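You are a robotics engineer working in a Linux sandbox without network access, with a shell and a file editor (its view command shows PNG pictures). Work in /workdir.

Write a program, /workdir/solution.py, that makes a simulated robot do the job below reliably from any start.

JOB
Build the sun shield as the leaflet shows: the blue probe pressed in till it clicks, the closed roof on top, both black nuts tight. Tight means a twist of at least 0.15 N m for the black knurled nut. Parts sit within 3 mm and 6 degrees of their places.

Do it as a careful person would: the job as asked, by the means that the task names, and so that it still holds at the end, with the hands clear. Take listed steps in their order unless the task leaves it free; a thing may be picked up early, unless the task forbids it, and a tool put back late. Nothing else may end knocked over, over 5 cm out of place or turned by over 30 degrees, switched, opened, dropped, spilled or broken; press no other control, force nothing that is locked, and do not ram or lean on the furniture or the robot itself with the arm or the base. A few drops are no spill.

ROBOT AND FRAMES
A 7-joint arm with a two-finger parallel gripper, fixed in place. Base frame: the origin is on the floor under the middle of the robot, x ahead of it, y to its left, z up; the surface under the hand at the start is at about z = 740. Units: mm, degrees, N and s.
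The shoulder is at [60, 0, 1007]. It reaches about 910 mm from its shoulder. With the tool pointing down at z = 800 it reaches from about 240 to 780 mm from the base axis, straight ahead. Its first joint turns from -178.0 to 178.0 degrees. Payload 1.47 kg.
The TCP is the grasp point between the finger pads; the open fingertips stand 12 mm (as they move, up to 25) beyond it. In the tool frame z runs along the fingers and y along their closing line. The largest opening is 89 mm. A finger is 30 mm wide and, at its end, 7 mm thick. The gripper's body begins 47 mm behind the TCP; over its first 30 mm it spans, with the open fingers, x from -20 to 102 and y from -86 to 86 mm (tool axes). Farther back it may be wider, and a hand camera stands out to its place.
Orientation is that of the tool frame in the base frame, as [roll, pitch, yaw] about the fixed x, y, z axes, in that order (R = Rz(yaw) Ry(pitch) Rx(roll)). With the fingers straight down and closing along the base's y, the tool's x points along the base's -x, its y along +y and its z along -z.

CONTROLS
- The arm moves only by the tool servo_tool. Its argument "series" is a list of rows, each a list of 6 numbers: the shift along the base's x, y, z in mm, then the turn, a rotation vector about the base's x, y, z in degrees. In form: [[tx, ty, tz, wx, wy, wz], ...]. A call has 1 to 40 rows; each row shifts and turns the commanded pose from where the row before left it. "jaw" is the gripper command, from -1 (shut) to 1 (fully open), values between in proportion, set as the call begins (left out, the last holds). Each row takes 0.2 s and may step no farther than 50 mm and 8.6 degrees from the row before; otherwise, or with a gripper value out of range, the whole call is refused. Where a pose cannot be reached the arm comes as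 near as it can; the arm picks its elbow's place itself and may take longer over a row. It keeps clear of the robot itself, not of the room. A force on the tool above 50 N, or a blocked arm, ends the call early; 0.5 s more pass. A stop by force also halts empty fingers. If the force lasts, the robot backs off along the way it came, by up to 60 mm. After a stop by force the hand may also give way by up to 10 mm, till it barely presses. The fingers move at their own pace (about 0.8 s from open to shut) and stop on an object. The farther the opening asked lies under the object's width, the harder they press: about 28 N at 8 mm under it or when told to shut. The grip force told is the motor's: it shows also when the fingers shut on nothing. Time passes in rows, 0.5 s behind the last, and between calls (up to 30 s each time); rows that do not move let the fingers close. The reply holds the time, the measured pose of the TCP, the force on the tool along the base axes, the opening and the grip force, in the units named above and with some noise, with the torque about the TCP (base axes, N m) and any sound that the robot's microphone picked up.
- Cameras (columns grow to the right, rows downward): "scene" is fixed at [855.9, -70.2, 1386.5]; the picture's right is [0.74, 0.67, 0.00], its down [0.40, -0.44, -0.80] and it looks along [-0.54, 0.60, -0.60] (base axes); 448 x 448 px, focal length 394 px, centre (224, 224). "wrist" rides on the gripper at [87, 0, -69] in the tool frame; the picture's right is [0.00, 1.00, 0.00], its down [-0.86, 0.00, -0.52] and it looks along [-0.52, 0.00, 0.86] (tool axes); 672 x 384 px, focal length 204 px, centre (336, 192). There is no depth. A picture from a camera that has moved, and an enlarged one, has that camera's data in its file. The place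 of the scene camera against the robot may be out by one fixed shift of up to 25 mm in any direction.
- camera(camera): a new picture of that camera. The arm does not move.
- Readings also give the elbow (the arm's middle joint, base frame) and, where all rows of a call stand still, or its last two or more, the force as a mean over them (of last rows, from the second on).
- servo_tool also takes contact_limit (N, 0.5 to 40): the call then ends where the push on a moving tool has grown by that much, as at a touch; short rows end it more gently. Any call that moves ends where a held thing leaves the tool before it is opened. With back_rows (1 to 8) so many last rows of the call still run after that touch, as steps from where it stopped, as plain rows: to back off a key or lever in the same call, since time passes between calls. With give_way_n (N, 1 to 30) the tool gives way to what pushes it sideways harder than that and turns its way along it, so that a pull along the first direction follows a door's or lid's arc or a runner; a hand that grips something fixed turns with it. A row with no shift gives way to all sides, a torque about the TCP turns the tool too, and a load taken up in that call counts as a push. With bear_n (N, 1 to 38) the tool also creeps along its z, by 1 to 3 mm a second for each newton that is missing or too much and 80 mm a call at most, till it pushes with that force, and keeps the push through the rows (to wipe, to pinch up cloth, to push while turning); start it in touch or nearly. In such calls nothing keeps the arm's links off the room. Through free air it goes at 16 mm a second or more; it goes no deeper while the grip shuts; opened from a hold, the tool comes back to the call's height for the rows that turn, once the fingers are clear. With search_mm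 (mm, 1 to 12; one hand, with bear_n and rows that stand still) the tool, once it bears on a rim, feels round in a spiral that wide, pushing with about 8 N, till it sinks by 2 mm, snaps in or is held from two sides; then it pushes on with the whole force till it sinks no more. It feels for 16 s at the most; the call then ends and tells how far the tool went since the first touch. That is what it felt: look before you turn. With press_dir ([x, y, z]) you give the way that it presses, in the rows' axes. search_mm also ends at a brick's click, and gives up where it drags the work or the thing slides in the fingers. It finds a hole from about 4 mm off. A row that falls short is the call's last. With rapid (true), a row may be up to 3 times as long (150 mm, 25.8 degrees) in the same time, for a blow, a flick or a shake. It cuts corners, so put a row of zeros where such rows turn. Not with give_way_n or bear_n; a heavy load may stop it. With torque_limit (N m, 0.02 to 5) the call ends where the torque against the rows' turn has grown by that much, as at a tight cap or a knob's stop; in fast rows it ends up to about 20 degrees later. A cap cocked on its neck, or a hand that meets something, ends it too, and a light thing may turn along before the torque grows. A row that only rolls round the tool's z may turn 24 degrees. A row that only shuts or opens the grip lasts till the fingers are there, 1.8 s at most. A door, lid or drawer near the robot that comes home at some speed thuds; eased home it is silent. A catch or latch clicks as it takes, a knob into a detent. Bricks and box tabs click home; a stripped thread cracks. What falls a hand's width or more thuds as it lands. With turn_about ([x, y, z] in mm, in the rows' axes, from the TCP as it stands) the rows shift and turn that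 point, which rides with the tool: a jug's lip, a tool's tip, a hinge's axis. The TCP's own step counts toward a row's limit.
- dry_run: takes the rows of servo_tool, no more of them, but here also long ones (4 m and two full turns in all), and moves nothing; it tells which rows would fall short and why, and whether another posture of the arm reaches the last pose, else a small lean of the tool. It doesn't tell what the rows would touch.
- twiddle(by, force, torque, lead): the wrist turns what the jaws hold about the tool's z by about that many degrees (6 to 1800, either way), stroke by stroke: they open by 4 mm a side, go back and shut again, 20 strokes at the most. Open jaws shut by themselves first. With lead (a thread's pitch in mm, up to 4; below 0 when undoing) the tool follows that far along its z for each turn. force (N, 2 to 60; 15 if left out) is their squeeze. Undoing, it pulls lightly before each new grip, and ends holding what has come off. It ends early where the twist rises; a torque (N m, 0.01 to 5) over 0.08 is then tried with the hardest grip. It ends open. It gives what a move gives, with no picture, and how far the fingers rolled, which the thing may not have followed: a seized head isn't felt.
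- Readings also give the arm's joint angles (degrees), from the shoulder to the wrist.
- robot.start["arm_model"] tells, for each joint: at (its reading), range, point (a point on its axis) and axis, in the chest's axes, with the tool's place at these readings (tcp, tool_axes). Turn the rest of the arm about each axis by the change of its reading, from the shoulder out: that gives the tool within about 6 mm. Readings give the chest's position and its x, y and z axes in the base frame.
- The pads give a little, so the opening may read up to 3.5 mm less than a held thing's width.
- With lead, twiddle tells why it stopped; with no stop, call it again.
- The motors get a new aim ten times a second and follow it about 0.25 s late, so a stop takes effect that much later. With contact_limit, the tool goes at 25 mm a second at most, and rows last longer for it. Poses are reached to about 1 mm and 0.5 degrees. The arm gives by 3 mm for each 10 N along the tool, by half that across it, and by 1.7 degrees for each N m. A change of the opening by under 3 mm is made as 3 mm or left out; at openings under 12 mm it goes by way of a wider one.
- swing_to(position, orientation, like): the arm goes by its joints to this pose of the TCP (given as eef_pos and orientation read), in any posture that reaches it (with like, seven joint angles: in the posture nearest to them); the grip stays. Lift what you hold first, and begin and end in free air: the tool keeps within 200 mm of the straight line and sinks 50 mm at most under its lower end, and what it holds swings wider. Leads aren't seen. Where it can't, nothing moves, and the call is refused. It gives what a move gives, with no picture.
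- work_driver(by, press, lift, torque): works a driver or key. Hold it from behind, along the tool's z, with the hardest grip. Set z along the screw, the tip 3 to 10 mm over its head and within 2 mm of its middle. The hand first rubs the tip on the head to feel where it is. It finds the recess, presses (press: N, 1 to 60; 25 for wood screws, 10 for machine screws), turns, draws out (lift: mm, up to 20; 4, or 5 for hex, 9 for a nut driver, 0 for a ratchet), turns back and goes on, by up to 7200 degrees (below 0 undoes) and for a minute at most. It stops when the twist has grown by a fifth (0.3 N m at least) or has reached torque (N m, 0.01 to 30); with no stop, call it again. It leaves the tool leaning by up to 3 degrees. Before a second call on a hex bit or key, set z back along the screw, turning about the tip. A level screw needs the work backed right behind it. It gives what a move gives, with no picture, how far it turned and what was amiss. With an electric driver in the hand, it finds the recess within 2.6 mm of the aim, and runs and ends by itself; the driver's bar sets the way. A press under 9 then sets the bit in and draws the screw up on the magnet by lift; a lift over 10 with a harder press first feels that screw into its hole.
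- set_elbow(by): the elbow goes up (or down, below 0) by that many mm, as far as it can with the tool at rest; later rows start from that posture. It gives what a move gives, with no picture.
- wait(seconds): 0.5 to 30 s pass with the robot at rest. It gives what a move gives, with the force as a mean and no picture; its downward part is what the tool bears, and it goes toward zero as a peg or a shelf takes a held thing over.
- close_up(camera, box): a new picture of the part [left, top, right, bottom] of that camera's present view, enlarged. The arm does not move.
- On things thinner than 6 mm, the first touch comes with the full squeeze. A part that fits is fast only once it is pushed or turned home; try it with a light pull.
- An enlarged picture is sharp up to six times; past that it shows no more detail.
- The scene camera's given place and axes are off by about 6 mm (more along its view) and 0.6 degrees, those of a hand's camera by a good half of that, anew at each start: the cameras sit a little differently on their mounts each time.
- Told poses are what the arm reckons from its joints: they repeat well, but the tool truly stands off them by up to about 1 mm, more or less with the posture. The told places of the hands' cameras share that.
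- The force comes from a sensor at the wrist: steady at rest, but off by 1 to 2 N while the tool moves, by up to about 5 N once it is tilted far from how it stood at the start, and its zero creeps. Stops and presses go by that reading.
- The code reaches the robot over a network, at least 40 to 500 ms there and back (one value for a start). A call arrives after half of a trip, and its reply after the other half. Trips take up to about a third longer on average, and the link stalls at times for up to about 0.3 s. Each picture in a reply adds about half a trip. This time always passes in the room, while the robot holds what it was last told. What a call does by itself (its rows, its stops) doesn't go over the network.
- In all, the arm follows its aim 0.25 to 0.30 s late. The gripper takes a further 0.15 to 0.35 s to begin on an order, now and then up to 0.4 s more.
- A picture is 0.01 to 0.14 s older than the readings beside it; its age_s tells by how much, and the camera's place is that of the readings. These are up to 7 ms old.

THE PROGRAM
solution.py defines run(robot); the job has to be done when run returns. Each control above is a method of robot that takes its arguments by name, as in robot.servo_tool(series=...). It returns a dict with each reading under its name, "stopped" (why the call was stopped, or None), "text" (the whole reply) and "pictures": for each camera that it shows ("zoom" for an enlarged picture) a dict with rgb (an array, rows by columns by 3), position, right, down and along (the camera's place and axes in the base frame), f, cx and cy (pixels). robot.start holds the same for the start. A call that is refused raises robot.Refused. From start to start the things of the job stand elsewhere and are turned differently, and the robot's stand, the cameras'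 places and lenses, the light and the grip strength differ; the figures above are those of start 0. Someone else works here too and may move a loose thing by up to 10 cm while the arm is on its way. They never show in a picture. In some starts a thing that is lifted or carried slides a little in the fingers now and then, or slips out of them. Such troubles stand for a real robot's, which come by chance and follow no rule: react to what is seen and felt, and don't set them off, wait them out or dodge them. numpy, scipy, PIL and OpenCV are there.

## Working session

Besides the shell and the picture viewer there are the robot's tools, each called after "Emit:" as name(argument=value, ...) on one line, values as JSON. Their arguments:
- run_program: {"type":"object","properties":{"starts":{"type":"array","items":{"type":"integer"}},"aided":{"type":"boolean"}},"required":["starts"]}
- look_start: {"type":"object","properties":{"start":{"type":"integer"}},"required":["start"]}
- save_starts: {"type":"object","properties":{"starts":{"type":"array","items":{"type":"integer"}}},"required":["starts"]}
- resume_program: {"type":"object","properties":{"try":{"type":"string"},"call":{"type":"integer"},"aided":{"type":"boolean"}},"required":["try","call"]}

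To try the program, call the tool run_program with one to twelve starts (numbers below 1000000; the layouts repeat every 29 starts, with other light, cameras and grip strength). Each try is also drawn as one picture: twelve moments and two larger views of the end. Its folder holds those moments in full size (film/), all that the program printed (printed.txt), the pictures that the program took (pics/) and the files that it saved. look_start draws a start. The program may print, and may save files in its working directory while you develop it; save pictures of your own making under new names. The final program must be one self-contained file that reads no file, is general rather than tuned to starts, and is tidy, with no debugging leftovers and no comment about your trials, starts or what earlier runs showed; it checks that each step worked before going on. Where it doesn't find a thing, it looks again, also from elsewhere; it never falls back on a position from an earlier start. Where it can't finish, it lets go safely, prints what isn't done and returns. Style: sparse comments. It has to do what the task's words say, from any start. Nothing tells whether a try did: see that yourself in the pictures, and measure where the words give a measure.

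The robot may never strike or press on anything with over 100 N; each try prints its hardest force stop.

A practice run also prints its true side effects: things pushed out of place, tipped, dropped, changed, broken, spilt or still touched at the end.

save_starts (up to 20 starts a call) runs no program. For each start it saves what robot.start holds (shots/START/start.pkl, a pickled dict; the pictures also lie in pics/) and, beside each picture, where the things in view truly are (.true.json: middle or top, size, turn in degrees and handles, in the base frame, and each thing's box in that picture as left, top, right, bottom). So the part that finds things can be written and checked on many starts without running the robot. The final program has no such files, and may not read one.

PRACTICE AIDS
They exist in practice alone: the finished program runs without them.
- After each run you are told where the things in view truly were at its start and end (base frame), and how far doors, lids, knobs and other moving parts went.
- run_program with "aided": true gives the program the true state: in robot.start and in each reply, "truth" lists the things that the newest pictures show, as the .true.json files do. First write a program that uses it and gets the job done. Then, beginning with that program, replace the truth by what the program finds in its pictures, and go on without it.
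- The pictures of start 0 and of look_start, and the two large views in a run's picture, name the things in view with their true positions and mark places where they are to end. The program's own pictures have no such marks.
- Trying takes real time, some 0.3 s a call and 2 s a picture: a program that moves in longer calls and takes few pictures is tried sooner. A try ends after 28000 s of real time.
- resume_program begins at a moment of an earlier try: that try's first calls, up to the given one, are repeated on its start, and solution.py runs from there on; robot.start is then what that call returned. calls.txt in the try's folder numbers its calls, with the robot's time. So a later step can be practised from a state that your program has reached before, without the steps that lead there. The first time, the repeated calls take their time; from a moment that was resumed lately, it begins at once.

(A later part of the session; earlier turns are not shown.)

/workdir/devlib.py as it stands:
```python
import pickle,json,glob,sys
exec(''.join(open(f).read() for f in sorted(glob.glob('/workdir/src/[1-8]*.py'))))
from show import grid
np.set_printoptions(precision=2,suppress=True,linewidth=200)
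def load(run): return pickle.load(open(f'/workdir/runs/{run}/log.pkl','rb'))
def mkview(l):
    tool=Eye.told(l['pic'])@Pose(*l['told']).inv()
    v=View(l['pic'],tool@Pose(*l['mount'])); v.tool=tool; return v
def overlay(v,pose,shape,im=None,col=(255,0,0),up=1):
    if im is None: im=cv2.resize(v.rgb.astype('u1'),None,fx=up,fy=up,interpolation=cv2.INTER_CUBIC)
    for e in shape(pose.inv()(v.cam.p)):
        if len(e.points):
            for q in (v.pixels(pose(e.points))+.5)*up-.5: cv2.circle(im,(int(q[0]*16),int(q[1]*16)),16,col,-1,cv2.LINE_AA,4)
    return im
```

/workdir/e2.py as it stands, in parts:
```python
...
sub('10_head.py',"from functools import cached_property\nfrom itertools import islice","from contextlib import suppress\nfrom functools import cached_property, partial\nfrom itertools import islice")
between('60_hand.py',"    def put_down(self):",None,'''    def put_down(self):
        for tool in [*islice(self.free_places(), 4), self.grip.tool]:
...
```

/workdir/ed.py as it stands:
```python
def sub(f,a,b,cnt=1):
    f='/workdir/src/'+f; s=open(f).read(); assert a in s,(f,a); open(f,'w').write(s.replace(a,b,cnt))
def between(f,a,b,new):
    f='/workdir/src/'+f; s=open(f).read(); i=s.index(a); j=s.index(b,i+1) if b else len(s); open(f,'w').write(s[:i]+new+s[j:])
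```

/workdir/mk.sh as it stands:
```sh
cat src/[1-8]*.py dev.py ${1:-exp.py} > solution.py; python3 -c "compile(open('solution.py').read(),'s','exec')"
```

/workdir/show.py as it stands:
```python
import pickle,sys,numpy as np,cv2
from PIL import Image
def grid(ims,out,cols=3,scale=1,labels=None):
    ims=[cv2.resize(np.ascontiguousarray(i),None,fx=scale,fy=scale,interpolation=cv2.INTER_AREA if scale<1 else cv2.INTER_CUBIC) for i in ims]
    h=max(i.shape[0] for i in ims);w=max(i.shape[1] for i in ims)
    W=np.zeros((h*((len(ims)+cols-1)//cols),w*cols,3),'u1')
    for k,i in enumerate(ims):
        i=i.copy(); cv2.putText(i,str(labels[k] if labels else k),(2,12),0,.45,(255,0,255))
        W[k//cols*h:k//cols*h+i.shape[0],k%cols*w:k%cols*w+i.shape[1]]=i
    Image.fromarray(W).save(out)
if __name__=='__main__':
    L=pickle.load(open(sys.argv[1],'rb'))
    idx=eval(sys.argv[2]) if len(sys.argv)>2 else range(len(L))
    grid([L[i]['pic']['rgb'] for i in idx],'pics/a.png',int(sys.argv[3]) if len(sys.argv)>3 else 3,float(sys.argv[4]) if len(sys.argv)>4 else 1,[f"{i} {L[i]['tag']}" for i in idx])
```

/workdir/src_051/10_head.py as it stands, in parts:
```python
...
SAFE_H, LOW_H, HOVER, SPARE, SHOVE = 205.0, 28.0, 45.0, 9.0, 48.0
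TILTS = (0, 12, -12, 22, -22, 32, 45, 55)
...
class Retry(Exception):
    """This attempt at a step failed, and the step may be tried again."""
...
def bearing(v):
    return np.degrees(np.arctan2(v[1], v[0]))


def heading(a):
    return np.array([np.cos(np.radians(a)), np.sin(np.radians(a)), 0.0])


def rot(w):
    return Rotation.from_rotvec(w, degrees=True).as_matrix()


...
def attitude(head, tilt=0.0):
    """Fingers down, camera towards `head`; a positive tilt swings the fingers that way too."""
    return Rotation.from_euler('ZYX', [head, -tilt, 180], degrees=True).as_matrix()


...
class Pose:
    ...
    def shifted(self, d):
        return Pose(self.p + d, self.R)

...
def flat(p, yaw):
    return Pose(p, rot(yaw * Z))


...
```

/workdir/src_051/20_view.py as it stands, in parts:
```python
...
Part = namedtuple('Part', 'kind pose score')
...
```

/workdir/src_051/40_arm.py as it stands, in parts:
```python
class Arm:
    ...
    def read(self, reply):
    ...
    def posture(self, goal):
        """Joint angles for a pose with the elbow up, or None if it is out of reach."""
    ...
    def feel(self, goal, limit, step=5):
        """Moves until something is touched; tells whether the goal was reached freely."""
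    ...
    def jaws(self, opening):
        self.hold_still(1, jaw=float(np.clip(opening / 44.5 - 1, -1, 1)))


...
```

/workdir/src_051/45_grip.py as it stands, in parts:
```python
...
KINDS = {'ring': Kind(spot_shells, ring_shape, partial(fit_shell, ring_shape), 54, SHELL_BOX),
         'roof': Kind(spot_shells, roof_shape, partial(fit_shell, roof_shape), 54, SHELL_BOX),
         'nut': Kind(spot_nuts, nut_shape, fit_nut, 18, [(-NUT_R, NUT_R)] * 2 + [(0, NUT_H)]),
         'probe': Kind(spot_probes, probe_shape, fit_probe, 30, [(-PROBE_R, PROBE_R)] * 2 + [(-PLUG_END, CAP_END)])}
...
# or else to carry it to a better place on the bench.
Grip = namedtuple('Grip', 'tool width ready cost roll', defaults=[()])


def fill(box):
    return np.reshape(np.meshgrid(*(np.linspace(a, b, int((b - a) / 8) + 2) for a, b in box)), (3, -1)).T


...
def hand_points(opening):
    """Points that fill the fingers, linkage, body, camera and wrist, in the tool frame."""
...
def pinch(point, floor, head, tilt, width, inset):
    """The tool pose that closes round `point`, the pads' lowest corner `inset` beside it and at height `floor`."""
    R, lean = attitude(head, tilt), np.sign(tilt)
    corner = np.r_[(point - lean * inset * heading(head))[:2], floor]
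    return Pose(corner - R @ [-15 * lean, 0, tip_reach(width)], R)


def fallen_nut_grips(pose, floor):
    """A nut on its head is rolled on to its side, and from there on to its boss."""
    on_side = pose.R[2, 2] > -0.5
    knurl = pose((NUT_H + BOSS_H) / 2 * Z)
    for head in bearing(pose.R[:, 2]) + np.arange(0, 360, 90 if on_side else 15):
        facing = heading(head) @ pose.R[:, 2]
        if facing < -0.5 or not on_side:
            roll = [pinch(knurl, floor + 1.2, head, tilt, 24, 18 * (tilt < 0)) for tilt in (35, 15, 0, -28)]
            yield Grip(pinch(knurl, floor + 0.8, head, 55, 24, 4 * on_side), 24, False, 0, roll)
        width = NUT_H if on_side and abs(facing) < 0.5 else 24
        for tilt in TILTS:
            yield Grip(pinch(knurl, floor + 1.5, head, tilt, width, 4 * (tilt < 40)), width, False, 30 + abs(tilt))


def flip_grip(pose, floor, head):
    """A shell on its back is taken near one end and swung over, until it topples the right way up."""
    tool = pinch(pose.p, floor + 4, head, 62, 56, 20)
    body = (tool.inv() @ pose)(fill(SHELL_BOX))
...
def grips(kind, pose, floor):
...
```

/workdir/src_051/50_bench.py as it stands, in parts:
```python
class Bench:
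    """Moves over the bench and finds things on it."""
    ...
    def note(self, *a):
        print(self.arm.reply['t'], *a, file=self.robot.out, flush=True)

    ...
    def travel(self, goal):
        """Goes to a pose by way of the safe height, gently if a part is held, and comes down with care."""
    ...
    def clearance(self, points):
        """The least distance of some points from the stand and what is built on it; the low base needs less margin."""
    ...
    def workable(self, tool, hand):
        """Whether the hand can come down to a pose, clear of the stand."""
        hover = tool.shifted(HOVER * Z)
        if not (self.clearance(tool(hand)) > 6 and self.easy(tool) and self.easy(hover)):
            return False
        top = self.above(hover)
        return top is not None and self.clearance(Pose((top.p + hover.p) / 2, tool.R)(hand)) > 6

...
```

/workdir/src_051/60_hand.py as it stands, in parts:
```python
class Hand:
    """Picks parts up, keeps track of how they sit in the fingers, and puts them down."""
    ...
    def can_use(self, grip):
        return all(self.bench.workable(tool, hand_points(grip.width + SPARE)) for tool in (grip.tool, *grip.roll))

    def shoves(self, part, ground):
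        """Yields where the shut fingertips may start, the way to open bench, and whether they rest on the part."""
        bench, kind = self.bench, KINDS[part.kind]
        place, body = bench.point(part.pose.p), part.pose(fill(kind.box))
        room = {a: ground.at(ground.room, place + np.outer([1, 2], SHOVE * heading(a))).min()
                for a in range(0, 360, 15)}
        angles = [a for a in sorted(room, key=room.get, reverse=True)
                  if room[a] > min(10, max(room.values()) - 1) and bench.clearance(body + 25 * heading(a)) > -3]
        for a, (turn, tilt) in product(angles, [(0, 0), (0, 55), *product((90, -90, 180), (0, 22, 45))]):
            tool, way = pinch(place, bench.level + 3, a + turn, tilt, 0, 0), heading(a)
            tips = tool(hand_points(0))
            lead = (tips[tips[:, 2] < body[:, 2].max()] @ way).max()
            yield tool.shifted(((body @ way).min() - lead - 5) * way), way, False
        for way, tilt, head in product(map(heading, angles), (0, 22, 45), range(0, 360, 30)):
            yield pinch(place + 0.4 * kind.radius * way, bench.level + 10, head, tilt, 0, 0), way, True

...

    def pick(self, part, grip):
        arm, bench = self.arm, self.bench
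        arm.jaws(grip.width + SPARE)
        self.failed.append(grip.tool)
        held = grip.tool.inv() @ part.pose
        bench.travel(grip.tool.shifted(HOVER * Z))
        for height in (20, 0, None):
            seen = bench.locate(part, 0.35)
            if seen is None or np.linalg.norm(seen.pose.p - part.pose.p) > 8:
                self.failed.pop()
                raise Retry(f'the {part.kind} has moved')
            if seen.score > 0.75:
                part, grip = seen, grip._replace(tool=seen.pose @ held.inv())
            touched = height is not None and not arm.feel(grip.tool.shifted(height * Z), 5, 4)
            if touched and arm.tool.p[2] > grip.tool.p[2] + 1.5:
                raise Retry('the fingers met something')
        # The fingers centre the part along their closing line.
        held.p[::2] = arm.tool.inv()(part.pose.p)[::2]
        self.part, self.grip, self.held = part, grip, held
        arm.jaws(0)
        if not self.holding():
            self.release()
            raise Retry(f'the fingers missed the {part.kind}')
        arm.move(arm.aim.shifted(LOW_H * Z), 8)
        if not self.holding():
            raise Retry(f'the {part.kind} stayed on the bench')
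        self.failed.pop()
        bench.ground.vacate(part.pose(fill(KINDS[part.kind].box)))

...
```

```bash
cd /workdir && sh mk.sh && cat t_cover3.py | head -60
```

```text
from devlib import *
class R: pass
r=R(); r.start=pickle.load(open('shots/8/start.pkl','rb')); r.out=open('/dev/null','w')
b=Bench(r); h=Hand(b)
b.arm.low[3]=float(sys.argv[4]); kind=sys.argv[1]; b.stacked=int(sys.argv[2]); b.plugged=kind!='probe'
rng=np.random.default_rng(0); hand=hand_points(0)
class G:
    room=None
    def at(s,im,p): return np.clip(np.linalg.norm((p-b.stand.p)[:,:2],axis=1)-62,0,80)
def grip(pose): return next((g for g in sorted(grips(kind,pose,740),key=lambda g:g.cost) if h.can_use(g)),None)
for st in [(454,494),(313,423),(489,317),(383,423)]:
    b.stand=flat([*st,740],-45); res=[]
    for _ in range(int(sys.argv[3])):
        rad=KINDS[kind].radius*0.6+58+rng.uniform(0,1)**1.5*130; p=b.stand.p+rad*heading(rng.uniform(0,360)); yaw=rng.uniform(0,360)
        pose=Pose(p+7.5*Z,rot(yaw*Z)@rot(90*Y)) if kind=='probe' else flat(p,yaw if kind!='nut' else 0)
        if np.hypot(*(pose(fill(KINDS[kind].box))-b.stand.p)[:,:2].T).min()<(53 if kind=='nut' else 56): continue
        s=''
        while grip(pose) is None and len(s)<4:
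            o=next((o for o in h.shoves(Part(kind,pose,1),G()) if b.workable(o[0],hand) and b.workable(o[0].shifted(46*o[1]),hand)),None)
            if o is None: s+='X'; break
            s+='d' if o[2] else 'p'; pose=pose.shifted(41*o[1])
        if s: res.append(s)
    print(kind,st,res,flush=True)
```

Emit:
run_program(starts=[14,15], aided=true)

```text
start 14: the program ran to its end; ended at 505 s after 289 calls; force stops 0; side effects: none; picture: runs/052_start14/film.png
truly, at the start (base frame, mm): white louvre ring middle [352.0, 485.0, 749.0], turned -60.0 degrees; white louvre ring middle [705.0, 361.0, 749.0], turned -124.0 degrees; white louvre ring middle [457.0, 548.0, 749.0], turned 92.0 degrees; white shield roof middle [635.0, 534.0, 749.0], turned -62.0 degrees; blue air probe middle [638.0, 407.0, 747.0], turned -121.0 degrees; black knurled nut middle [458.0, 302.0, 747.0], turned -134.0 degrees; black knurled nut middle [624.0, 327.0, 747.0], turned -106.0 degrees; wooden probe holder middle [539.0, 260.0, 747.0], turned -45.0 degrees
truly, at the end (base frame, mm): white louvre ring middle [525.0, 423.0, 813.0], turned 135.0 degrees; white louvre ring middle [525.0, 422.0, 831.0], turned 135.0 degrees; white louvre ring middle [525.0, 423.0, 795.0], turned -45.0 degrees; white shield roof middle [635.0, 534.0, 749.0], turned -62.0 degrees; blue air probe middle [525.0, 423.0, 811.0], turned -134.0 degrees; black knurled nut middle [458.0, 302.0, 747.0], turned -134.0 degrees; black knurled nut middle [624.0, 327.0, 747.0], turned -106.0 degrees; shield stand middle [525.0, 423.0, 805.0], turned -45.0 degrees; shield leaflet middle [768.0, 693.0, 873.0], turned -45.0 degrees; wooden probe holder middle [539.0, 260.0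, 747.0], turned -45.0 degrees; scrap tray middle [435.0, 753.0, 754.0], turned -45.0 degrees
Trouble with the roof: the roof lies out of reach.
Trouble with the roof: the roof lies out of reach.
Trouble with the roof: the roof lies out of reach.
Trouble with the roof: the roof lies out of reach.
Trouble with the roof: the roof lies out of reach.
Trouble with the roof: the roof lies out of reach.
Trouble with the roof: the roof lies out of reach.
Trouble with the roof: the roof lies out of reach.
Stopped, as too many attempts failed. Not done: the roof, the first nut, the second nut.

start 15: the program ran to its end; ended at 1191 s after 609 calls; force stops 0; side effects: none; picture: runs/052_start15/film.png
truly, at the start (base frame, mm): white louvre ring middle [266.0, 502.0, 749.0], turned -48.0 degrees; white louvre ring middle [305.0, 604.0, 749.0], turned -37.0 degrees; white louvre ring middle [498.0, 703.0, 749.0], turned -5.0 degrees; white shield roof middle [378.0, 412.0, 749.0], turned 125.0 degrees; blue air probe middle [526.0, 381.0, 747.0], turned 52.0 degrees; black knurled nut middle [555.0, 345.0, 747.0], turned -115.0 degrees; black knurled nut middle [505.0, 273.0, 747.0], turned 14.0 degrees
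truly, at the end (base frame, mm): white louvre ring middle [454.0, 494.0, 795.0], turned -45.0 degrees; white louvre ring middle [455.0, 494.0, 813.0], turned -45.0 degrees; white louvre ring middle [454.0, 494.0, 831.0], turned 135.0 degrees; white shield roof middle [454.0, 494.0, 849.0], turned 135.0 degrees; black knurled nut middle [475.0, 472.0, 865.0], turned -139.0 degrees; black knurled nut middle [433.0, 515.0, 865.0], turned -15.0 degrees; shield stand middle [454.0, 494.0, 805.0], turned -45.0 degrees; wooden probe holder middle [468.0, 331.0, 747.0], turned -45.0 degrees; scrap tray middle [364.0, 824.0, 754.0], turned -45.0 degrees; shield leaflet middle [711.0, 782.0, 873.0], turned -46.0 degrees
Trouble with the third ring: the fingers missed the ring.
Trouble with the third ring: it slipped out of the fingers.
Trouble with the first nut: the nut has moved.
Trouble with the first nut: it slipped out of the fingers.
The sun shield is built.
```

```bash
cd /workdir && grep -n " grip \| shove \| put down\| locate \|route" runs/052_start15/trace.txt | cut -c1-190; n=$(grep -n " grip ring" runs/052_start15/trace.txt | sed -n 3p | cut -d: -f1); sed -n "$((n-8)),$((n+75))p" runs/052_start15/trace.txt | cut -c1-215
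```

```text
36:32.8 locate probe [525.95 378.73 748.51] [ 0.17 -0.93  0.  ] [0.62 0.79 0.  ] 1.0
38:32.8 grip probe 15 False 0 20 20.3 51.86802008590138
43:41.9 locate probe [525.72 378.97 748.51] [-0.24  0.24  0.  ] [0.62 0.79 0.  ] 1.0
46:43.9 locate probe [525.43 378.92 748.51] [-0.28 -0.05  0.  ] [0.61 0.79 0.  ] 0.8735632183908046
49:45.8 locate probe [525.55 379.   748.51] [0.11 0.08 0.  ] [0.61 0.79 0.  ] 0.8181818181818182
54:56.4 put down [513.79 398.66 767.43] 2.365381040840589
61:63.4 locate probe [514.36 398.14 748.51] [-1.42 -0.52  0.  ] [ 0.99 -0.13  0.  ] 1.0
63:63.4 grip probe 15 True 0 0 1.1 -7.698665091725133
68:72.8 locate probe [514.85 398.32 748.51] [0.49 0.18 0.  ] [ 0.99 -0.14  0.  ] 0.8863636363636364
71:74.9 locate probe [514.89 398.14 748.51] [ 0.04 -0.18  0.  ] [ 0.99 -0.13  0.  ] 0.8068181818181818
74:76.8 locate probe [514.97 398.15 748.51] [0.08 0.01 0.  ] [ 0.99 -0.14  0.  ] 0.6785714285714286
77:79.6 route 1 [110.66 -25.92  35.58] [ 86.6  -50.    44.01] [  0.   0. 169.] 1941.0621038155693
131:133.9 locate ring [267.5  503.41 741.01] [-2.51 -0.7   0.  ] [0. 0. 1.] 1.0
133:133.9 grip ring 56 True 0 0 1.4 132.34556829102397
138:143.8 locate ring [267.21 503.04 741.01] [-0.29 -0.37  0.  ] [0. 0. 1.] 0.96875
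141:145.8 locate ring [267.17 502.91 741.01] [-0.05 -0.13  0.  ] [0. 0. 1.] 0.98125
144:147.7 locate ring [267.13 502.82 741.01] [-0.04 -0.09  0.  ] [0. 0. 1.] 0.975
147:151.0 route 1 [-139.9  -127.39   29.27] [-107.39  -62.     28.  ] [  0.   0. 159.] 2060.5571300859633
184:190.3 locate ring [305.88 604.93 741.01] [-0.01 -1.27  0.  ] [0. 0. 1.] 1.0
186:190.3 grip ring 56 True 0 0 1.7 143.01485694593265
191:199.7 locate ring [305.95 604.93 741.01] [ 0.07 -0.    0.  ] [0. 0. 1.] 0.975
194:201.8 locate ring [305.95 604.64 741.01] [ 0.   -0.28  0.  ] [0. 0. 1.] 0.975
197:203.7 locate ring [306.07 604.54 741.01] [ 0.12 -0.11  0.  ] [0. 0. 1.] 0.95
200:206.8 route 1 [-183.99  -28.03   28.86] [-124.    0.   28.] [  0.   0. 159.] 1985.967813248249
234:240.7 locate ring [500.03 703.96 741.01] [2.27 1.88 0.  ] [0. 0. 1.] 1.0
236:240.7 shove [500.03 703.96 741.01] [488.8  679.84 778.73] 29.999999999999996 [ 0.61  0.35 -0.71] [-0.26 -0.97  0.  ] True
247:276.8 locate ring [488.93 663.58 741.01] [1.16 1.5  0.  ] [0. 0. 1.] 1.0
249:276.8 grip ring 56 False 0 81.0 82.4 -4.914895320350659
254:288.7 locate ring [488.13 663.24 741.01] [-0.79 -0.34  0.  ] [0. 0. 1.] 1.0
257:290.8 locate ring [487.88 663.15 741.01] [-0.25 -0.1   0.  ] [0. 0. 1.] 1.0
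260:292.6 locate ring [488.32 663.02 741.01] [ 0.43 -0.12  0.  ] [0. 0. 1.] 1.0
277:312.3 locate ring [510.92 662.19 741.01] [ 1.16 -0.09  0.  ] [0. 0. 1.] 1.0
279:312.3 grip ring 56 False 0 74.0 75.3 -0.7875101918393549
284:323.8 locate ring [510.06 662.15 741.01] [-0.86 -0.04  0.  ] [0. 0. 1.] 1.0
287:325.8 locate ring [509.78 662.2  741.01] [-0.27  0.04  0.  ] [0. 0. 1.] 1.0
290:327.7 locate ring [509.9  662.17 741.01] [ 0.12 -0.03  0.  ] [0. 0. 1.] 0.9875
307:345.3 locate ring [509.88 664.81 741.01] [0.09 0.56 0.  ] [0. 0. 1.] 1.0
309:345.3 shove [509.88 664.81 741.01] [469.97 720.91 771.73] 29.999999999999996 [ 0.61  0.35 -0.71] [ 0.5  -0.87  0.  ] False
320:374.6 locate ring [512.76 647.14 741.01] [ 0.97 -1.11  0.  ] [0. 0. 1.] 1.0
322:374.6 grip ring 56 False 0 61.0 63.4 1.9784393123951531
327:386.8 locate ring [511.96 647.14 741.01] [-0.8   0.01  0.  ] [0. 0. 1.] 1.0
330:388.9 locate ring [512.11 647.13 741.01] [ 0.15 -0.01  0.  ] [0. 0. 1.] 1.0
333:390.7 locate ring [511.97 647.08 741.01] [-0.13 -0.05  0.  ] [0. 0. 1.] 0.98125
338:404.4 put down [357.09 611.51 768.74] 1.7635006346403088
345:412.5 locate ring [378.18 613.56 741.01] [0.39 1.3  0.  ] [0. 0. 1.] 1.0
347:412.5 grip ring 56 True 0 0 1.4 1.5454665789254012
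352:421.7 locate ring [378.55 613.13 741.01] [ 0.37 -0.43  0.  ] [0. 0. 1.] 0.94375
355:423.8 locate ring [378.13 613.02 741.01] [-0.42 -0.11  0.  ] [0. 0. 1.] 0.95
358:425.6 locate ring [378.19 613.39 741.01] [0.06 0.37 0.  ] [0. 0. 1.] 0.925
361:428.8 route 2 [-139.2    28.67   28.96] [-124.   -0.   28.] [  0.   0. 159.] 1977.3264231161672
399:466.1 locate roof [379.79 413.06 741.01] [-0.01 -1.04  0.  ] [0. 0. 1.] 1.0
401:466.1 grip roof 56 False 0 36.0 37.6 125.22640117126309
406:475.6 locate roof [379.81 412.7  741.01] [ 0.01 -0.36  0.  ] [0. 0. 1.] 0.9924242424242424
409:477.7 locate roof [379.53 412.72 741.01] [-0.28  0.02  0.  ] [0. 0. 1.] 1.0
412:479.6 locate roof [379.29 412.97 741.01] [-0.24  0.25  0.  ] [0. 0. 1.] 1.0
417:488.1 put down [410.27 369.96 764.07] 1.2786236561972828
424:496.6 locate roof [392.19 397.35 741.01] [ 0.39 -0.75  0.  ] [0. 0. 1.] 1.0
426:496.6 grip roof 56 False 0 29.0 30.7 125.43227533285143
431:506.1 locate roof [392.13 396.93 741.01] [-0.06 -0.42  0.  ] [0. 0. 1.] 1.0
434:508.2 locate roof [392.1  397.   741.01] [-0.03  0.08  0.  ] [0. 0. 1.] 0.9242424242424242
437:510.0 locate roof [391.87 396.87 741.01] [-0.23 -0.13  0.  ] [0. 0. 1.] 1.0
442:523.4 put down [331.51 454.18 764.07] 1.5308192088850774
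449:530.8 locate roof [330.38 472.93 741.01] [-1.42 -1.17  0.  ] [0. 0. 1.] 1.0
451:530.8 grip roof 56 True 0 0 0.8 95.74280149169095
456:539.5 locate roof [330.14 472.6  741.01] [-0.24 -0.32  0.  ] [0. 0. 1.] 1.0
459:541.5 locate roof [329.88 472.92 741.01] [-0.26  0.31  0.  ] [0. 0. 1.] 1.0
462:543.4 locate roof [329.99 472.59 741.01] [ 0.11 -0.32  0.  ] [0. 0. 1.] 0.9696969696969697
465:546.8 route 2 [ -72.94 -104.92   28.66] [-107.39  -62.     28.  ] [  0.   0. 159.] 1983.5705201388382
503:581.7 locate nut [557.16 345.19 741.01] [-0.49 -0.63  0.  ] [0. 0. 1.] 0.88
505:581.7 grip nut 24 True 0 0 0.1 29.999999999999996
510:591.7 locate nut [556.99 344.87 741.01] [-0.17 -0.32  0.  ] [0. 0. 1.] 0.04
527:602.6 locate nut [532.8  403.64 741.01] [-0.1  -0.01  0.  ] [0. 0. 1.] 0.88
529:602.6 grip nut 24 True 0 0 0.6 15.000000000000002
534:612.2 locate nut [532.48 403.47 741.01] [-0.33 -0.17  0.  ] [0. 0. 1.] 1.0
537:614.2 locate nut [532.41 403.25 741.01] [-0.07 -0.22  0.  ] [0. 0. 1.] 0.99
540:616.1 locate nut [532.74 403.46 741.01] [0.33 0.22 0.  ] [0. 0. 1.] 0.79
543:618.7 route 1 [118.62 -10.64  29.27] [146.   0.  28.] [ 30.   -0.4 159. ] 2015.3568438871812
563:634.5 locate nut [558.82 390.66 741.01] [0.14 0.06 0.  ] [0. 0. 1.] 0.88
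565:634.5 grip nut 24 True 0 0 0.2 45.00000000000001
570:643.2 locate nut [558.55 390.78 741.01] [-0.27  0.12  0.  ] [0. 0. 1.] 1.0
573:645.3 locate nut [558.38 390.61 741.01] [-0.17 -0.17  0.  ] [0. 0. 1.] 0.99
576:647.1 locate nut [558.56 390.83 741.01] [0.17 0.22 0.  ] [0. 0. 1.] 0.84
579:649.9 route 1 [146.16  -0.97  29.27] [146.16  -0.97  28.  ] [ 30.   -0.4 159. ] 2008.1693508004328
687:907.8 locate nut [506.45 273.58 741.01] [-0.52  0.26  0.  ] [0. 0. 1.] 0.88
689:907.8 grip nut 24 True 0 0 0.0 29.999999999999996
694:917.0 locate nut [506.39 273.69 741.01] [-0.05  0.11  0.  ] [0. 0. 1.] 1.0
697:919.1 locate nut [506.33 273.66 741.01] [-0.07 -0.03  0.  ] [0. 0. 1.] 0.97
700:921.0 locate nut [505.95 273.23 741.01] [-0.37 -0.43  0.  ] [0. 0. 1.] 0.83
703:923.6 route 1 [ 191.41 -121.43   29.68] [126.44 -73.    28.  ] [-30.   -0.4 159. ] 2079.943101347468
183 270.1 servo shove<fetch<stack {'bear_n': 4, 'press_dir': [0, 0, -1]} [476.7, 635.1, 782.3] [-179.8, -45.1, 29.9] F [0.1, 0.5, 3.9] [0.22, -0.11, 0.06] w 0.0 20.1 [ 75  56 -24  82 -43   8  79] 
184 272.1 servo go<rise<travel  [475.9, 634.2, 942.4] [180.0, -44.8, 29.9] F [0.0, -0.7, -1.2] [0.19, -0.13, 0.05] w 0.0 20.0 [ 69  38 -13  85 -37  23  62] 
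185 274.2 swing swing<reach<travel  [414.9, 437.6, 1063.2] [-179.9, -16.2, 51.2] F [-0.1, -1.1, -0.4] [0.16, -0.04, 0.03] w 0.0 19.7 [ 50   4   1 102   0  58   0] 
186    pic 55 wide<candidates<search
187 276.8 swing swing<reach<travel  [452.6, 602.3, 945.5] [179.8, -15.7, 57.2] F [0.2, -0.3, -0.8] [0.09, 0.01, 0.02] w 0.0 20.6 [56 40  1 68 -1 56  0] 
188    pic 56 close<locate<search
276.8 locate ring [488.93 663.58 741.01] [1.16 1.5  0.  ] [0. 0. 1.] 1.0
189    pic 57 wide<search<fetch
276.8 grip ring 56 False 0 81.0 82.4 -4.914895320350659
190 280.1 servo hold_still<jaws<pick {'jaw': 0.46} [452.6, 602.6, 946.0] [179.8, -15.9, 57.2] F [0.27, -1.07, 0.09] [0.16, 0.02, 0.04] w 64.8 0.0 [56 40  1 68 -1 56  0] 
191 282.8 swing swing<reach<travel  [442.2, 657.5, 945.8] [-180.0, -45.0, -5.0] F [-0.1, -0.7, -0.6] [0.12, -0.11, 0.07] w 64.8 0.1 [ 72  59  -2  43 -45  72  88] 
192 288.7 servo feel<travel<pick {'contact_limit': 6} [447.3, 667.2, 814.1] [-180.0, -45.0, -4.9] F [0.1, -0.6, -0.2] [0.11, -0.04, 0.06] w 64.8 0.0 [ 72  72  -4  39 -45  64  95] 
193    pic 58 close<locate<pick
288.7 locate ring [488.13 663.24 741.01] [-0.79 -0.34  0.  ] [0. 0. 1.] 1.0
194 290.8 servo feel<pick<fetch {'contact_limit': 5} [447.5, 667.1, 788.7] [-180.0, -45.0, -4.9] F [0.4, -0.5, -0.3] [0.1, -0.03, 0.05] w 64.8 0.0 [ 72  75  -4  38 -45  63  96] 
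195    pic 59 close<locate<pick
290.8 locate ring [487.88 663.15 741.01] [-0.25 -0.1   0.  ] [0. 0. 1.] 1.0
196 292.6 servo feel<pick<fetch {'contact_limit': 5} [447.1, 667.1, 768.5] [-180.0, -45.0, -4.9] F [0.2, -0.4, 0.1] [0.09, 0.0, 0.04] w 64.8 0.2 [ 72  78  -4  35 -45  63  96] 
197    pic 60 close<locate<pick
292.6 locate ring [488.32 663.02 741.01] [ 0.43 -0.12  0.  ] [0. 0. 1.] 1.0
198 294.5 servo hold_still<jaws<pick {'jaw': -1.0} [447.3, 666.9, 768.1] [-179.8, -45.1, -5.0] F [0.07, -0.68, 0.63] [0.15, -0.01, 0.1] w 0.0 21.7 [ 72  78  -5  36 -45  62  97] 
199 296.1 servo hold_still<jaws<release {'jaw': 0.46} [447.2, 667.1, 768.7] [-179.8, -45.1, -5.0] F [0.33, -0.67, -0.09] [0.12, -0.03, 0.08] w 65.3 0.1 [ 72  78  -5  36 -45  62  97] 
200 297.7 servo go<rise<travel  [447.5, 666.5, 793.3] [-179.8, -45.1, -5.0] F [0.5, -0.5, -0.2] [0.09, -0.01, 0.05] w 65.3 0.0 [ 72  74  -4  39 -45  63  96] 
201 299.7 servo go<rise<travel  [440.2, 655.8, 943.6] [-180.0, -44.9, -4.9] F [0.4, -0.7, -1.2] [0.12, -0.09, 0.08] w 65.3 0.1 [ 73  58  -4  45 -43  70  89] 
202 304.1 swing swing<reach<travel  [520.0, 433.7, 958.3] [179.9, -4.0, 134.8] F [0.4, -0.7, -0.1] [0.09, 0.06, 0.01] w 65.3 0.3 [ 40  34   3  72   3  74 -93] 
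203    pic 61 close<view_stand<shell_on
304.1 track [-0.03  0.09  0.  ] 1.0
304.1 seated? ring [  0.29   0.46 -17.34] [ 0.12 -0.15  0.06] 0.9125
204 306.2 swing swing<reach<travel  [520.3, 433.6, 959.0] [179.9, -4.0, 134.8] F [0.0, -0.6, -0.1] [0.07, 0.0, 0.01] w 65.3 0.1 [ 40  34   3  72   3  75 -93] 
205    pic 62 close<view_stand<track_stand
306.2 track [-0.11  0.06  0.  ] 1.0
306.2    top 0.17436319464923145 1.0
206 309.0 swing swing<reach<travel  [414.8, 438.4, 1062.2] [179.9, -15.9, 51.2] F [0.3, -0.5, -0.5] [0.09, 0.01, 0.03] w 65.3 0.2 [ 54   4  -3 102   0  59   0] 
207    pic 63 wide<candidates<search
208 312.3 swing swing<reach<travel  [473.7, 603.6, 946.8] [-179.9, -15.8, 55.6] F [0.3, -0.9, -0.2] [0.15, 0.02, 0.04] w 65.3 0.0 [56 44  0 62  0 58  0] 
209    pic 64 close<locate<search
312.3 locate ring [510.92 662.19 741.01] [ 1.16 -0.09  0.  ] [0. 0. 1.] 1.0
210    pic 65 wide<search<fetch
312.3 grip ring 56 False 0 74.0 75.3 -0.7875101918393549
211 315.4 servo hold_still<jaws<pick {'jaw': 0.46} [473.7, 603.7, 946.0] [-179.9, -15.8, 55.6] F [0.38, -1.01, -0.19] [0.15, 0.03, 0.04] w 65.3 0.0 [56 44  0 62  0 58  0] 
212 317.8 swing swing<reach<travel  [484.3, 662.5, 946.1] [179.9, -45.0, -0.5] F [0.7, -0.9, -0.6] [0.14, -0.03, 0.09] w 65.3 0.0 [ 72  64 -15  36 -31  66  78] 
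213 323.8 servo feel<travel<pick {'contact_limit': 6} [484.1, 662.2, 812.9] [179.8, -44.9, -0.4] F [0.2, -1.0, -0.7] [0.16, -0.09, 0.1] w 65.3 0.0 [ 73  71 -16  44 -33  54  88] 
214    pic 66 close<locate<pick
323.8 locate ring [510.06 662.15 741.01] [-0.86 -0.04  0.  ] [0. 0. 1.] 1.0
215 325.8 servo feel<pick<fetch {'contact_limit': 5} [483.6, 662.6, 789.2] [179.9, -45.0, -0.4] F [0.5, -0.6, -0.3] [0.11, -0.01, 0.07] w 65.3 0.1 [ 73  74 -17  42 -33  53  89] 
216    pic 67 close<locate<pick
325.8 locate ring [509.78 662.2  741.01] [-0.27  0.04  0.  ] [0. 0. 1.] 1.0
217 327.7 servo feel<pick<fetch {'contact_limit': 5} [483.4, 662.3, 769.1] [179.9, -45.0, -0.4] F [0.1, -0.3, -0.3] [0.07, -0.06, 0.03] w 65.3 0.1 [ 73  77 -17  40 -33  52  90] 
218    pic 68 close<locate<pick
327.7 locate ring [509.9  662.17 741.01] [ 0.12 -0.03  0.  ] [0. 0. 1.] 0.9875
219 329.7 servo hold_still<jaws<pick {'jaw': -1.0} [483.3, 662.6, 769.3] [179.9, -45.0, -0.4] F [0.2, -0.35, 0.47] [0.06, -0.05, 0.03] w 55.9 27.7 [ 73  77 -17  40 -33  52  90] 
220 331.2 servo go<move<pick  [483.6, 662.7, 797.0] [180.0, -44.9, -0.5] F [0.5, -0.5, -0.3] [0.11, -0.01, 0.06] w 44.4 1.0 [ 73  73 -17  43 -33  53  89] ['stopped in row 4: the held thing left the tool; the command
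221 332.3 servo hold_still<jaws<release {'jaw': 0.46} [483.6, 662.7, 796.6] [180.0, -44.9, -0.5] F [0.41, -0.74, -0.4] [0.13, -0.03, 0.08] w 65.3 0.0 [ 73  73 -17  43 -33  53  89] 
222 334.3 servo go<rise<travel  [484.0, 662.6, 946.3] [-179.9, -44.9, -0.5] F [0.2, -1.1, -0.2] [0.15, -0.04, 0.11] w 65.3 0.0 [ 73  64 -15  37 -30  65  78] 
223 338.5 swing swing<reach<travel  [520.2, 434.4, 959.8] [179.8, -4.1, 135.0] F [0.8, -0.4, -0.5] [0.06, 0.12, 0.0] w 65.3 0.0 [ 39  34   4  72   2  75 -93] 
224    pic 69 close<view_stand<shell_on
338.5 track [ 0.15 -0.09  0.  ] 1.0
338.5 seated? ring [  0.31   0.46 -17.  ] [ 0.06 -0.17  0.07] 0.91875
225 339.9 swing swing<reach<travel  [520.2, 434.5, 959.3] [179.8, -4.1, 134.9] F [0.4, -0.7, -0.7] [0.09, 0.06, 0.01] w 65.3 0.0 [ 39  34   4  72   2  75 -93] 
226    pic 70 close<view_stand<track_stand
339.9 track [-0.11  0.08  0.  ] 1.0
339.9    top 0.04303650631297273 1.0
227 342.6 swing swing<reach<travel  [414.9, 438.7, 1062.8] [-180.0, -16.0, 51.4] F [0.9, -0.7, -0.8] [0.14, 0.08, 0.05] w 65.3 0.1 [ 53   4  -2 102   0  59  -1] 
228    pic 71 wide<candidates<search
229 345.3 swing swing<reach<travel  [473.6, 606.0, 945.9] [179.9, -15.8, 55.7] F [0.2, -0.2, -0.9] [0.08, -0.01, 0.01] w 65.3 0.0 [55 44  1 61 -1 59  0] 
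230    pic 72 close<locate<search
345.3 locate ring [509.88 664.81 741.01] [0.09 0.56 0.  ] [0. 0. 1.] 1.0
231    pic 73 wide<search<fetch
345.3 shove [509.88 664.81 741.01] [469.97 720.91 771.73] 29.999999999999996 [ 0.61  0.35 -0.71] [ 0.5  -0.87  0.  ] False
232 352.0 servo hold_still<jaws<shove {'jaw': -1.0} [473.7, 605.6, 946.2] [179.9, -15.9, 55.7] F [0.52, -0.66, -0.53] [0.13, 0.05, 0.03] w 0.0 22.3 [55 44  1 62 -1 58  0] 
233 354.1 swing swing<reach<travel  [469.9, 720.9, 945.8] [-179.9, -44.8, 30.1] F [-0.1, -1.0, -0.6] [0.2, -0.13, 0.06] w 0.0 22.4 [ 65  57  -1  51 -38  39  58] 
234 359.9 servo feel<travel<shove {'contact_limit': 6} [470.3, 721.1, 815.9] [-179.9, -44.8, 30.1] F [0.1, -0.7, -0.4] [0.15, -0.08, 0.05] w 0.0 23.5 [ 66  68  -6  52 -41  29  67] 
235 363.4 servo feel<shove<fetch {'contact_limit': 3} [470.4, 720.7, 770.5] [-179.9, -44.8, 30.1] F [0.4, -0.9, -0.6] [0.19, -0.05, 0.09] w 0.0 22.8 [ 67  74  -8  48 -42  27  69] 
236 367.2 servo feel<shove<fetch {'contact_limit': 6} [494.2, 679.8, 771.0] [-179.8, -44.8, 30.1] F [0.7, -1.0, -0.6] [0.2, -0.04, 0.11] w 0.0 22.8 [ 66  66 -11  63 -45  18  74] 
237 369.2 servo go<rise<travel  [494.1, 678.9, 943.9] [-179.9, -44.6, 30.1] F [0.6, -0.9, -1.4] [0.22, -0.09, 0.09] w 0.0 22.9 [ 62  48  -3  66 -38  32  58] 
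238 371.2 swing swing<reach<travel  [414.6, 438.2, 1063.0] [-179.9, -16.3, 51.3] F [0.1, -0.7, -0.2] [0.12, -0.01, 0.02] w 0.0 22.7 [ 49   4   2 102   0  58   0] 
239    pic 74 wide<candidates<search
240 374.6 swing swing<reach<travel  [475.0, 589.2, 946.9] [179.9, -16.0, 55.0] F [0.6, -1.0, -0.2] [0.16, 0.06, 0.04] w 0.0 23.1 [54 40  1 68 -1 56  0] 
241    pic 75 close<locate<search
374.6 locate ring [512.76 647.14 741.01] [ 0.97 -1.11  0.  ] [0. 0. 1.] 1.0
242    pic 76 wide<search<fetch
374.6 grip ring 56 False 0 61.0 63.4 1.9784393123951531
243 378.6 servo hold_still<jaws<pick {'jaw': 0.46} [475.2, 589.3, 945.9] [179.9, -15.9, 55.0] F [0.3, -0.91, -0.44] [0.16, -0.02, 0.02] w 65.3 0.1 [54 41  1 68 -1 56  0] 
244 380.8 swing swing<reach<travel  [485.4, 637.0, 946.2] [179.9, -31.7, 1.9] F [-0.3, -0.8, -0.6] [0.14, -0.1, 0.06] w 65.3 0.1 [ 64  57  -1  42 -29  68  70] 
```

```bash
cd /workdir && cat > t_far.py <<'E'
from devlib import *
class R: pass
r=R(); r.start=pickle.load(open('shots/8/start.pkl','rb')); r.out=open('/dev/null','w')
b=Bench(r); h=Hand(b); b.stand=flat([-400,-400,740],0); o=np.array([60,0,740.])
hand=hand_points(65)
print('max radius by heading off radial (rows) and tilt 0,12,22,32,45,55')
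for off in (0,30,45,60,75,90):
    row=[]
    for tilt in (0,12,22,32,45,55):
        lo,hi=600,950
        while hi-lo>4:
            m=(lo+hi)/2
            if b.workable(pinch(o+m*heading(45),741.5,45+off,tilt,56,0),hand): lo=m
            else: hi=m
        row.append(int(lo))
    print(off,row)
for z in (800,870,900,945,965,1000):
    row=[]
    for tilt in (0,4,16,20):
        lo,hi=500,950
        while hi-lo>2:
            m=(lo+hi)/2
            if b.arm.posture(Pose(np.r_[(o+m*heading(45))[:2],z],attitude(45,tilt))) is not None: lo=m
            else: hi=m
        row.append(int(lo))
    print('z',z,row)
E
python3 t_far.py; grep -h "truly, at the start" -r runs/*/printed.txt 2>/dev/null | head -1; ls shots | head -3; cat shots/0/pics/*scene*.true.json | head -60
```

```text
max radius by heading off radial (rows) and tilt 0,12,22,32,45,55
0 [717, 758, 799, 600, 703, 816]
30 [717, 753, 788, 818, 662, 758]
45 [717, 747, 775, 799, 821, 832]
60 [717, 739, 758, 772, 785, 791]
75 [717, 728, 736, 742, 742, 736]
90 [717, 717, 714, 706, 692, 679]
z 800 [719, 737, 784, 800]
z 870 [710, 728, 781, 797]
z 900 [705, 723, 775, 793]
z 945 [693, 712, 767, 784]
z 965 [688, 705, 761, 779]
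z 1000 [674, 693, 751, 768]
0
1
10
{"time_s": 0.0, "things": [{"name": "white louvre ring", "centre": [195.0, 510.0, 749.0], "size": [92.0, 56.0, 18.0], "yaw": 85.0, "tilt": 0, "foot_top_z": [740.0, 758.0], "box": [168, 203, 203, 226]}, {"name": "white louvre ring", "centre": [402.0, 599.0, 749.0], "size": [92.0, 56.0, 18.0], "yaw": 79.0, "tilt": 0, "foot_top_z": [740.0, 758.0], "box": [248, 219, 284, 243]}, {"name": "white louvre ring", "centre": [517.0, 552.0, 749.0], "size": [92.0, 56.0, 18.0], "yaw": -158.0, "tilt": 0, "foot_top_z": [740.0, 758.0], "box": [272, 248, 314, 273]}, {"name": "white shield roof", "centre": [622.0, 389.0, 749.0], "size": [92.0, 56.0, 18.0], "yaw": -67.0, "tilt": 0, "foot_top_z": [740.0, 758.0], "box": [273, 307, 308, 350]}, {"name": "blue air probe", "centre": [417.0, 307.0, 747.0], "size": [15.0, 15.0, 47.0], "yaw": 98.0, "tilt": 90, "foot_top_z": [740.0, 755.0], "box": [179, 289, 196, 306]}, {"name": "black knurled nut", "centre": [255.0, 412.0, 747.0], "size": [23.0, 23.0, 14.0], "yaw": -58.0, "tilt": 0, "foot_top_z": [740.0, 754.0], "box": [168, 235, 178, 245]}, {"name": "black knurled nut", "centre": [504.0, 341.0, 747.0], "size": [23.0, 23.0, 14.0], "yaw": 129.0, "tilt": 0, "foot_top_z": [740.0, 754.0], "box": [223, 302, 236, 315]}]}
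```

```bash
cd /workdir && cat exp_stand.py exp_drag.py; python3 - <<'E'
from ed import *
between('60_hand.py','    def shoves(self, part, ground):','    def pick(self, part, grip):','''    def push_starts(self, part, point, way):
        """Yields poses from which the shut fingertips push a part's side, on a line through `point`."""
        body = part.pose(fill(KINDS[part.kind].box))
        for turn, tilt in [(0, 0), (0, 55), *product((90, -90, 180), (0, 22, 32, 45))]:
            tool = pinch(point, self.bench.level + 3, bearing(way) + turn, tilt, 0, 0)
            tips = tool(hand_points(0))
            lead = (tips[tips[:, 2] < body[:, 2].max()] @ way).max()
            yield tool.shifted(((body @ way).min() - lead - 5) * way)

    def shoves(self, part, ground):
        """Yields the ways to push a part towards open bench, to turn it, or to drag it by its top."""
        bench, kind = self.bench, KINDS[part.kind]
        place, body = bench.point(part.pose.p), part.pose(fill(kind.box))
        room = {a: ground.at(ground.room, place + np.outer([1, 2], SHOVE * heading(a))).min()
                for a in range(0, 360, 15)}
        ways = [heading(a) for a in sorted(room, key=room.get, reverse=True)
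                if room[a] > min(10, max(room.values()) - 1) and bench.clearance(body + 25 * heading(a)) > -3]
        for way in ways:
            yield Shove(self.push_starts(part, place, way), way, False, part.pose.shifted((SHOVE - 5) * way))
        if part.kind in ('ring', 'roof'):
            for side, end in product((90, -90), (1, -1)):
                way = heading(part.pose.yaw + side)
                point = place + 30 * end * heading(part.pose.yaw)
                turned = Pose(part.pose.p + 20 * way, rot(0.38 * side * end * Z) @ part.pose.R)
                if ground.at(ground.room, point[None] + 60 * way)[0] > 5 and bench.clearance(turned(fill(kind.box))) > 3:
                    yield Shove(self.push_starts(part, point, way), way, False, turned)
        for way in ways:
            starts = (pinch(place + 0.4 * kind.radius * way, bench.level + 10, head, tilt, 0, 0)
                      for tilt in (0, 22, 45) for head in range(0, 360, 30))
            yield Shove(starts, way, True, part.pose.shifted((SHOVE - 5) * way))

    def plan_shove(self, part, ground):
        """A start and a shove after which the part can be gripped or, if it lies far out, is at least nearer."""
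        bench, hand = self.bench, hand_points(0)

        def distance(pose):
            return np.linalg.norm((pose.p - self.arm.points[0])[:2])

        def grippable(pose):
            return any(map(self.can_use, grips(part.kind, pose, bench.level)))

        def nearer(pose):
            return 650 < distance(pose) < distance(part.pose) - 30

        for helps in (grippable, nearer):
            for shove in self.shoves(part, ground):
                start = next((tool for tool in shove.starts if bench.workable(tool, hand)
                              and bench.workable(tool.shifted(SHOVE * shove.way), hand)), None)
                if start and helps(shove.outcome):
                    return start, shove
        raise Retry(f'the {part.kind} lies out of reach')

    def shove(self, part, ground):
        """Moves a part that cannot be gripped as it lies."""
        arm = self.arm
        start, shove = self.plan_shove(part, ground)
        self.note('shove', part.pose.p, part.pose.yaw, start.p, start.yaw, start.R[:, 2], shove.way, shove.on_top, shove.outcome.p, shove.outcome.yaw)
        arm.jaws(0)
        self.bench.travel(start.shifted(HOVER * Z))
        if arm.feel(start, 3, 3):
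            arm.feel(start.shifted(SHOVE * shove.way), 6, 3)
        elif shove.on_top:
            rows = [[0.0] * 6] * 4 + [[*(SHOVE / 24 * shove.way).tolist(), 0, 0, 0]] * 24
            arm.read(self.bench.robot.servo_tool(series=rows, bear_n=4, press_dir=[0, 0, -1]))
            arm.aim = arm.tool

''')
sub('45_grip.py','''defaults=[()])
''','''defaults=[()])
Shove = namedtuple('Shove', 'starts way on_top outcome')
''')
sub('45_grip.py','''            for tilt in TILTS:
                for shift in (0, -18, 18, -32, 32):
                    tool = pinch(pose.p + shift * heading(head), floor + 1.5, head, tilt, 56, 4)
                    yield''','''            for tilt in TILTS:
                # The pads have to meet the low wall where it is straight, or they squeeze the shell out.
                inset = np.interp(abs(tilt), (12, 22, 45), (14, 8, 0))
                end = 32 if abs(tilt) < 20 else 24
                for shift in (0, -end / 2, end / 2, -end, end):
                    tool = pinch(pose.p + shift * heading(head), floor + 1.5, head, tilt, 56, inset)
                    yield''')
E
cat > t_far2.py <<'E'
from devlib import *
import time
from multiprocessing import Pool
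class R: pass
r=R(); r.start=pickle.load(open('shots/8/start.pkl','rb')); r.out=open('/dev/null','w')
b=Bench(r); h=Hand(b); o=np.array([60,0,740.])
kind=sys.argv[1]; b.stacked=int(sys.argv[2]); b.plugged=kind!='probe'; mode=sys.argv[4]
class G:
    room=None
    def at(s,im,p): return np.clip(np.linalg.norm((p-b.stand.p)[:,:2],axis=1)-62,0,80)
def grip(pose): return next((g for g in sorted(grips(kind,pose,740),key=lambda g:g.cost) if h.can_use(g)),None)
def one(k):
    rng=np.random.default_rng(k)
    st=[(454,494),(525,423),(454,423),(383,494)][k%4] if mode=='far' else [(454,494),(313,423),(489,317),(383,423)][k%4]
    b.stand=flat([*st,740],-45)
    while True:
        if mode=='far': p=o+rng.uniform(720,850)*heading(bearing(b.stand.p-o)+rng.uniform(-18,18))
        else: p=b.stand.p+(KINDS[kind].radius*0.6+58+rng.uniform(0,1)**1.5*130)*heading(rng.uniform(0,360))
        yaw=rng.uniform(0,360)
        pose=Pose(p+7.5*Z,rot(yaw*Z)@rot(90*Y)) if kind=='probe' else flat(p,yaw if kind!='nut' else 0)
        if np.hypot(*(pose(fill(KINDS[kind].box))-b.stand.p)[:,:2].T).min()>(66 if mode=='far' else 56): break
    s=''; t=time.time(); d0=np.linalg.norm((p-o)[:2]); off=abs((yaw-bearing(p-o)+90)%180-90); ds=np.linalg.norm(p-b.stand.p)
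    while len(s)<6:
        g=grip(pose)
        if g: break
        try: start,sh=h.plan_shove(Part(kind,pose,1),G())
        except Retry: s+='X'; break
        s+='d' if sh.on_top else 'p' if np.allclose(sh.outcome.R,pose.R) else 't'; pose=sh.outcome
    return '%s r%d off%d ds%d %s cost %s %.0fs'%(st,d0,off,ds,s,g and int(g.cost),time.time()-t) if s else ''
with Pool() as P: res=P.map(one,range(int(sys.argv[3])),1)
print(*[x for x in res if x],sep='\n'); print(sum('X' in x for x in res),'fail',sum(bool(x) for x in res),'shoved of',len(res))
E
nproc; time OMP_NUM_THREADS=1 python3 t_far2.py roof 3 40 far
```

```text
def run(robot):
    spy=Spy(robot); job=Assembly(spy); spy.job=job; b,h,arm=job.bench,job.hand,job.arm
    rng=np.random.default_rng(int(abs(robot.start['eef_pos'][0]*10)))
    def prepare(again):
        b.track_stand(job.across_rods()); h.fetch('probe')
        onbase=rng.random()<0.25
        for _ in range(300):
            l=np.array([rng.uniform(-8,8),-50,BASE_H]) if onbase else rng.uniform(72,150)*heading(rng.uniform(0,360))
            p=b.stand(l); head=job.across_rods()+(0 if onbase else rng.uniform(-90,90))
            tool=job.upright(p+(PLUG_END+0.5)*Z,head)@h.held.inv()
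            if onbase or (b.ground.at(b.ground.room,np.array([p,p-60*heading(head),p-120*heading(head)])).min()>12 and b.workable(tool,hand_points(24))): break
        b.travel(tool.shifted(30*Z)); arm.feel(tool.shifted(-3*Z),3,3)
        h.release(); arm.move(arm.aim.shifted(-25*heading(head)+25*Z),8); b.rise()
        b.look_down(b.stand.p,420); job.eye.wide()
        t=[t for t in spy.truth if 'air probe' in t['name']]
        print('stood',t and b.stand.inv()(t[0]['centre']).round(),t and t[0].get('tilt'))
    try:
        b.find_stand(); job.attempt('prepare',prepare); job.attempt('probe',job.insert_probe); print('DONE',arm.clicks)
    except GiveUp as e: print('giveup',e)
    finally: job.withdraw(); spy.save()
def run(robot):
    spy=Spy(robot); job=Assembly(spy); spy.job=job
    b,arm=job.bench,job.arm
    try:
        b.find_stand()
        for kind,tilt,bear,along in (('ring',0,5,1),('roof',22,5,1),('roof',0,3,0),('nut',0,4,1),('nut',22,4,1),('probe',0,4,1),('probe',0,4,0),('probe',22,4,1)):
            part,ground=next(b.search(kind))
            key={'probe':'air probe'}.get(kind,kind)
            def truth(): return min(([*x['centre'],x['yaw'],x['tilt']] for x in spy.truth if key in x['name']),key=lambda c:np.linalg.norm(np.array(c[:2])-part.pose.p[:2]))
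            before=truth()
            top={'ring':14,'roof':14,'nut':14,'probe':15}[kind]
            hand=hand_points(0)
            axis=bearing(part.pose.R[:,2]) if kind=='probe' else part.pose.yaw
            heads=sorted([axis+90,axis-90] if kind in('ring','roof') else [axis,axis+180],key=lambda h:abs(wrap(h-arm.side(part.pose.p))))
            tool=next((t for t in (pinch(part.pose.p,b.level+top,h,tilt,0,0) for h in heads) if b.workable(t,hand)),None)
            if tool is None: print(kind,'not workable'); continue
            dirs=[heading(axis+a) for a in ((0,180) if along else (90,270))]
            d=max(dirs,key=lambda d: ground.at(ground.room,(part.pose.p+60*d)[None])[0])
            arm.jaws(0); b.travel(tool.shifted(25*Z)); arm.feel(tool.shifted(-8*Z),3,3)
            z=arm.tool.p[2]-tool.p[2]
            r=arm.read(spy.servo_tool(series=[[0.0]*6]*4+[[*(2*d).tolist(),0,0,0]]*20,bear_n=bear,press_dir=[0,0,-1]))
            f=arm.force; arm.aim=arm.tool
            b.rise(); b.look_down(part.pose.p,300); b.eye.wide()
            after=truth()
            print(kind,tilt,bear,along,'touch',round(z,1),'F',f,'asked',40*d,'moved',np.array(after)-before,r['stopped'])
    finally: spy.save()
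2
(454, 423) r754 off73 ds194 p cost 52 19s
(454, 494) r842 off60 ds210 t cost 71 13s
(454, 423) r789 off88 ds222 t cost 42 36s
(454, 423) r844 off81 ds295 ddp cost 48 176s
(525, 423) r832 off56 ds259 t cost 64 21s
(454, 494) r740 off81 ds113 p cost 28 5s
(525, 423) r777 off77 ds152 pp cost 42 66s
(383, 494) r763 off78 ds174 p cost 42 18s
(454, 494) r743 off85 ds119 p cost 40 7s
0 fail 9 shoved of 40
real	3m18.145s
user	6m15.782s
sys	0m0.143s
```

```bash
cd /workdir && sh mk.sh && (OMP_NUM_THREADS=1 timeout 550 python3 t_far2.py roof 3 40 near | tail -15; OMP_NUM_THREADS=1 timeout 200 python3 t_far2.py probe 0 24 far | tail;  OMP_NUM_THREADS=1 timeout 100 python3 t_far2.py nut 4 24 far | tail)
```

```text
(383, 423) r623 off78 ds91 p cost 48 0s
0 fail 1 shoved of 40
(454, 423) r844 off81 ds295 d cost 67 18s
0 fail 1 shoved of 24

0 fail 0 shoved of 24
```

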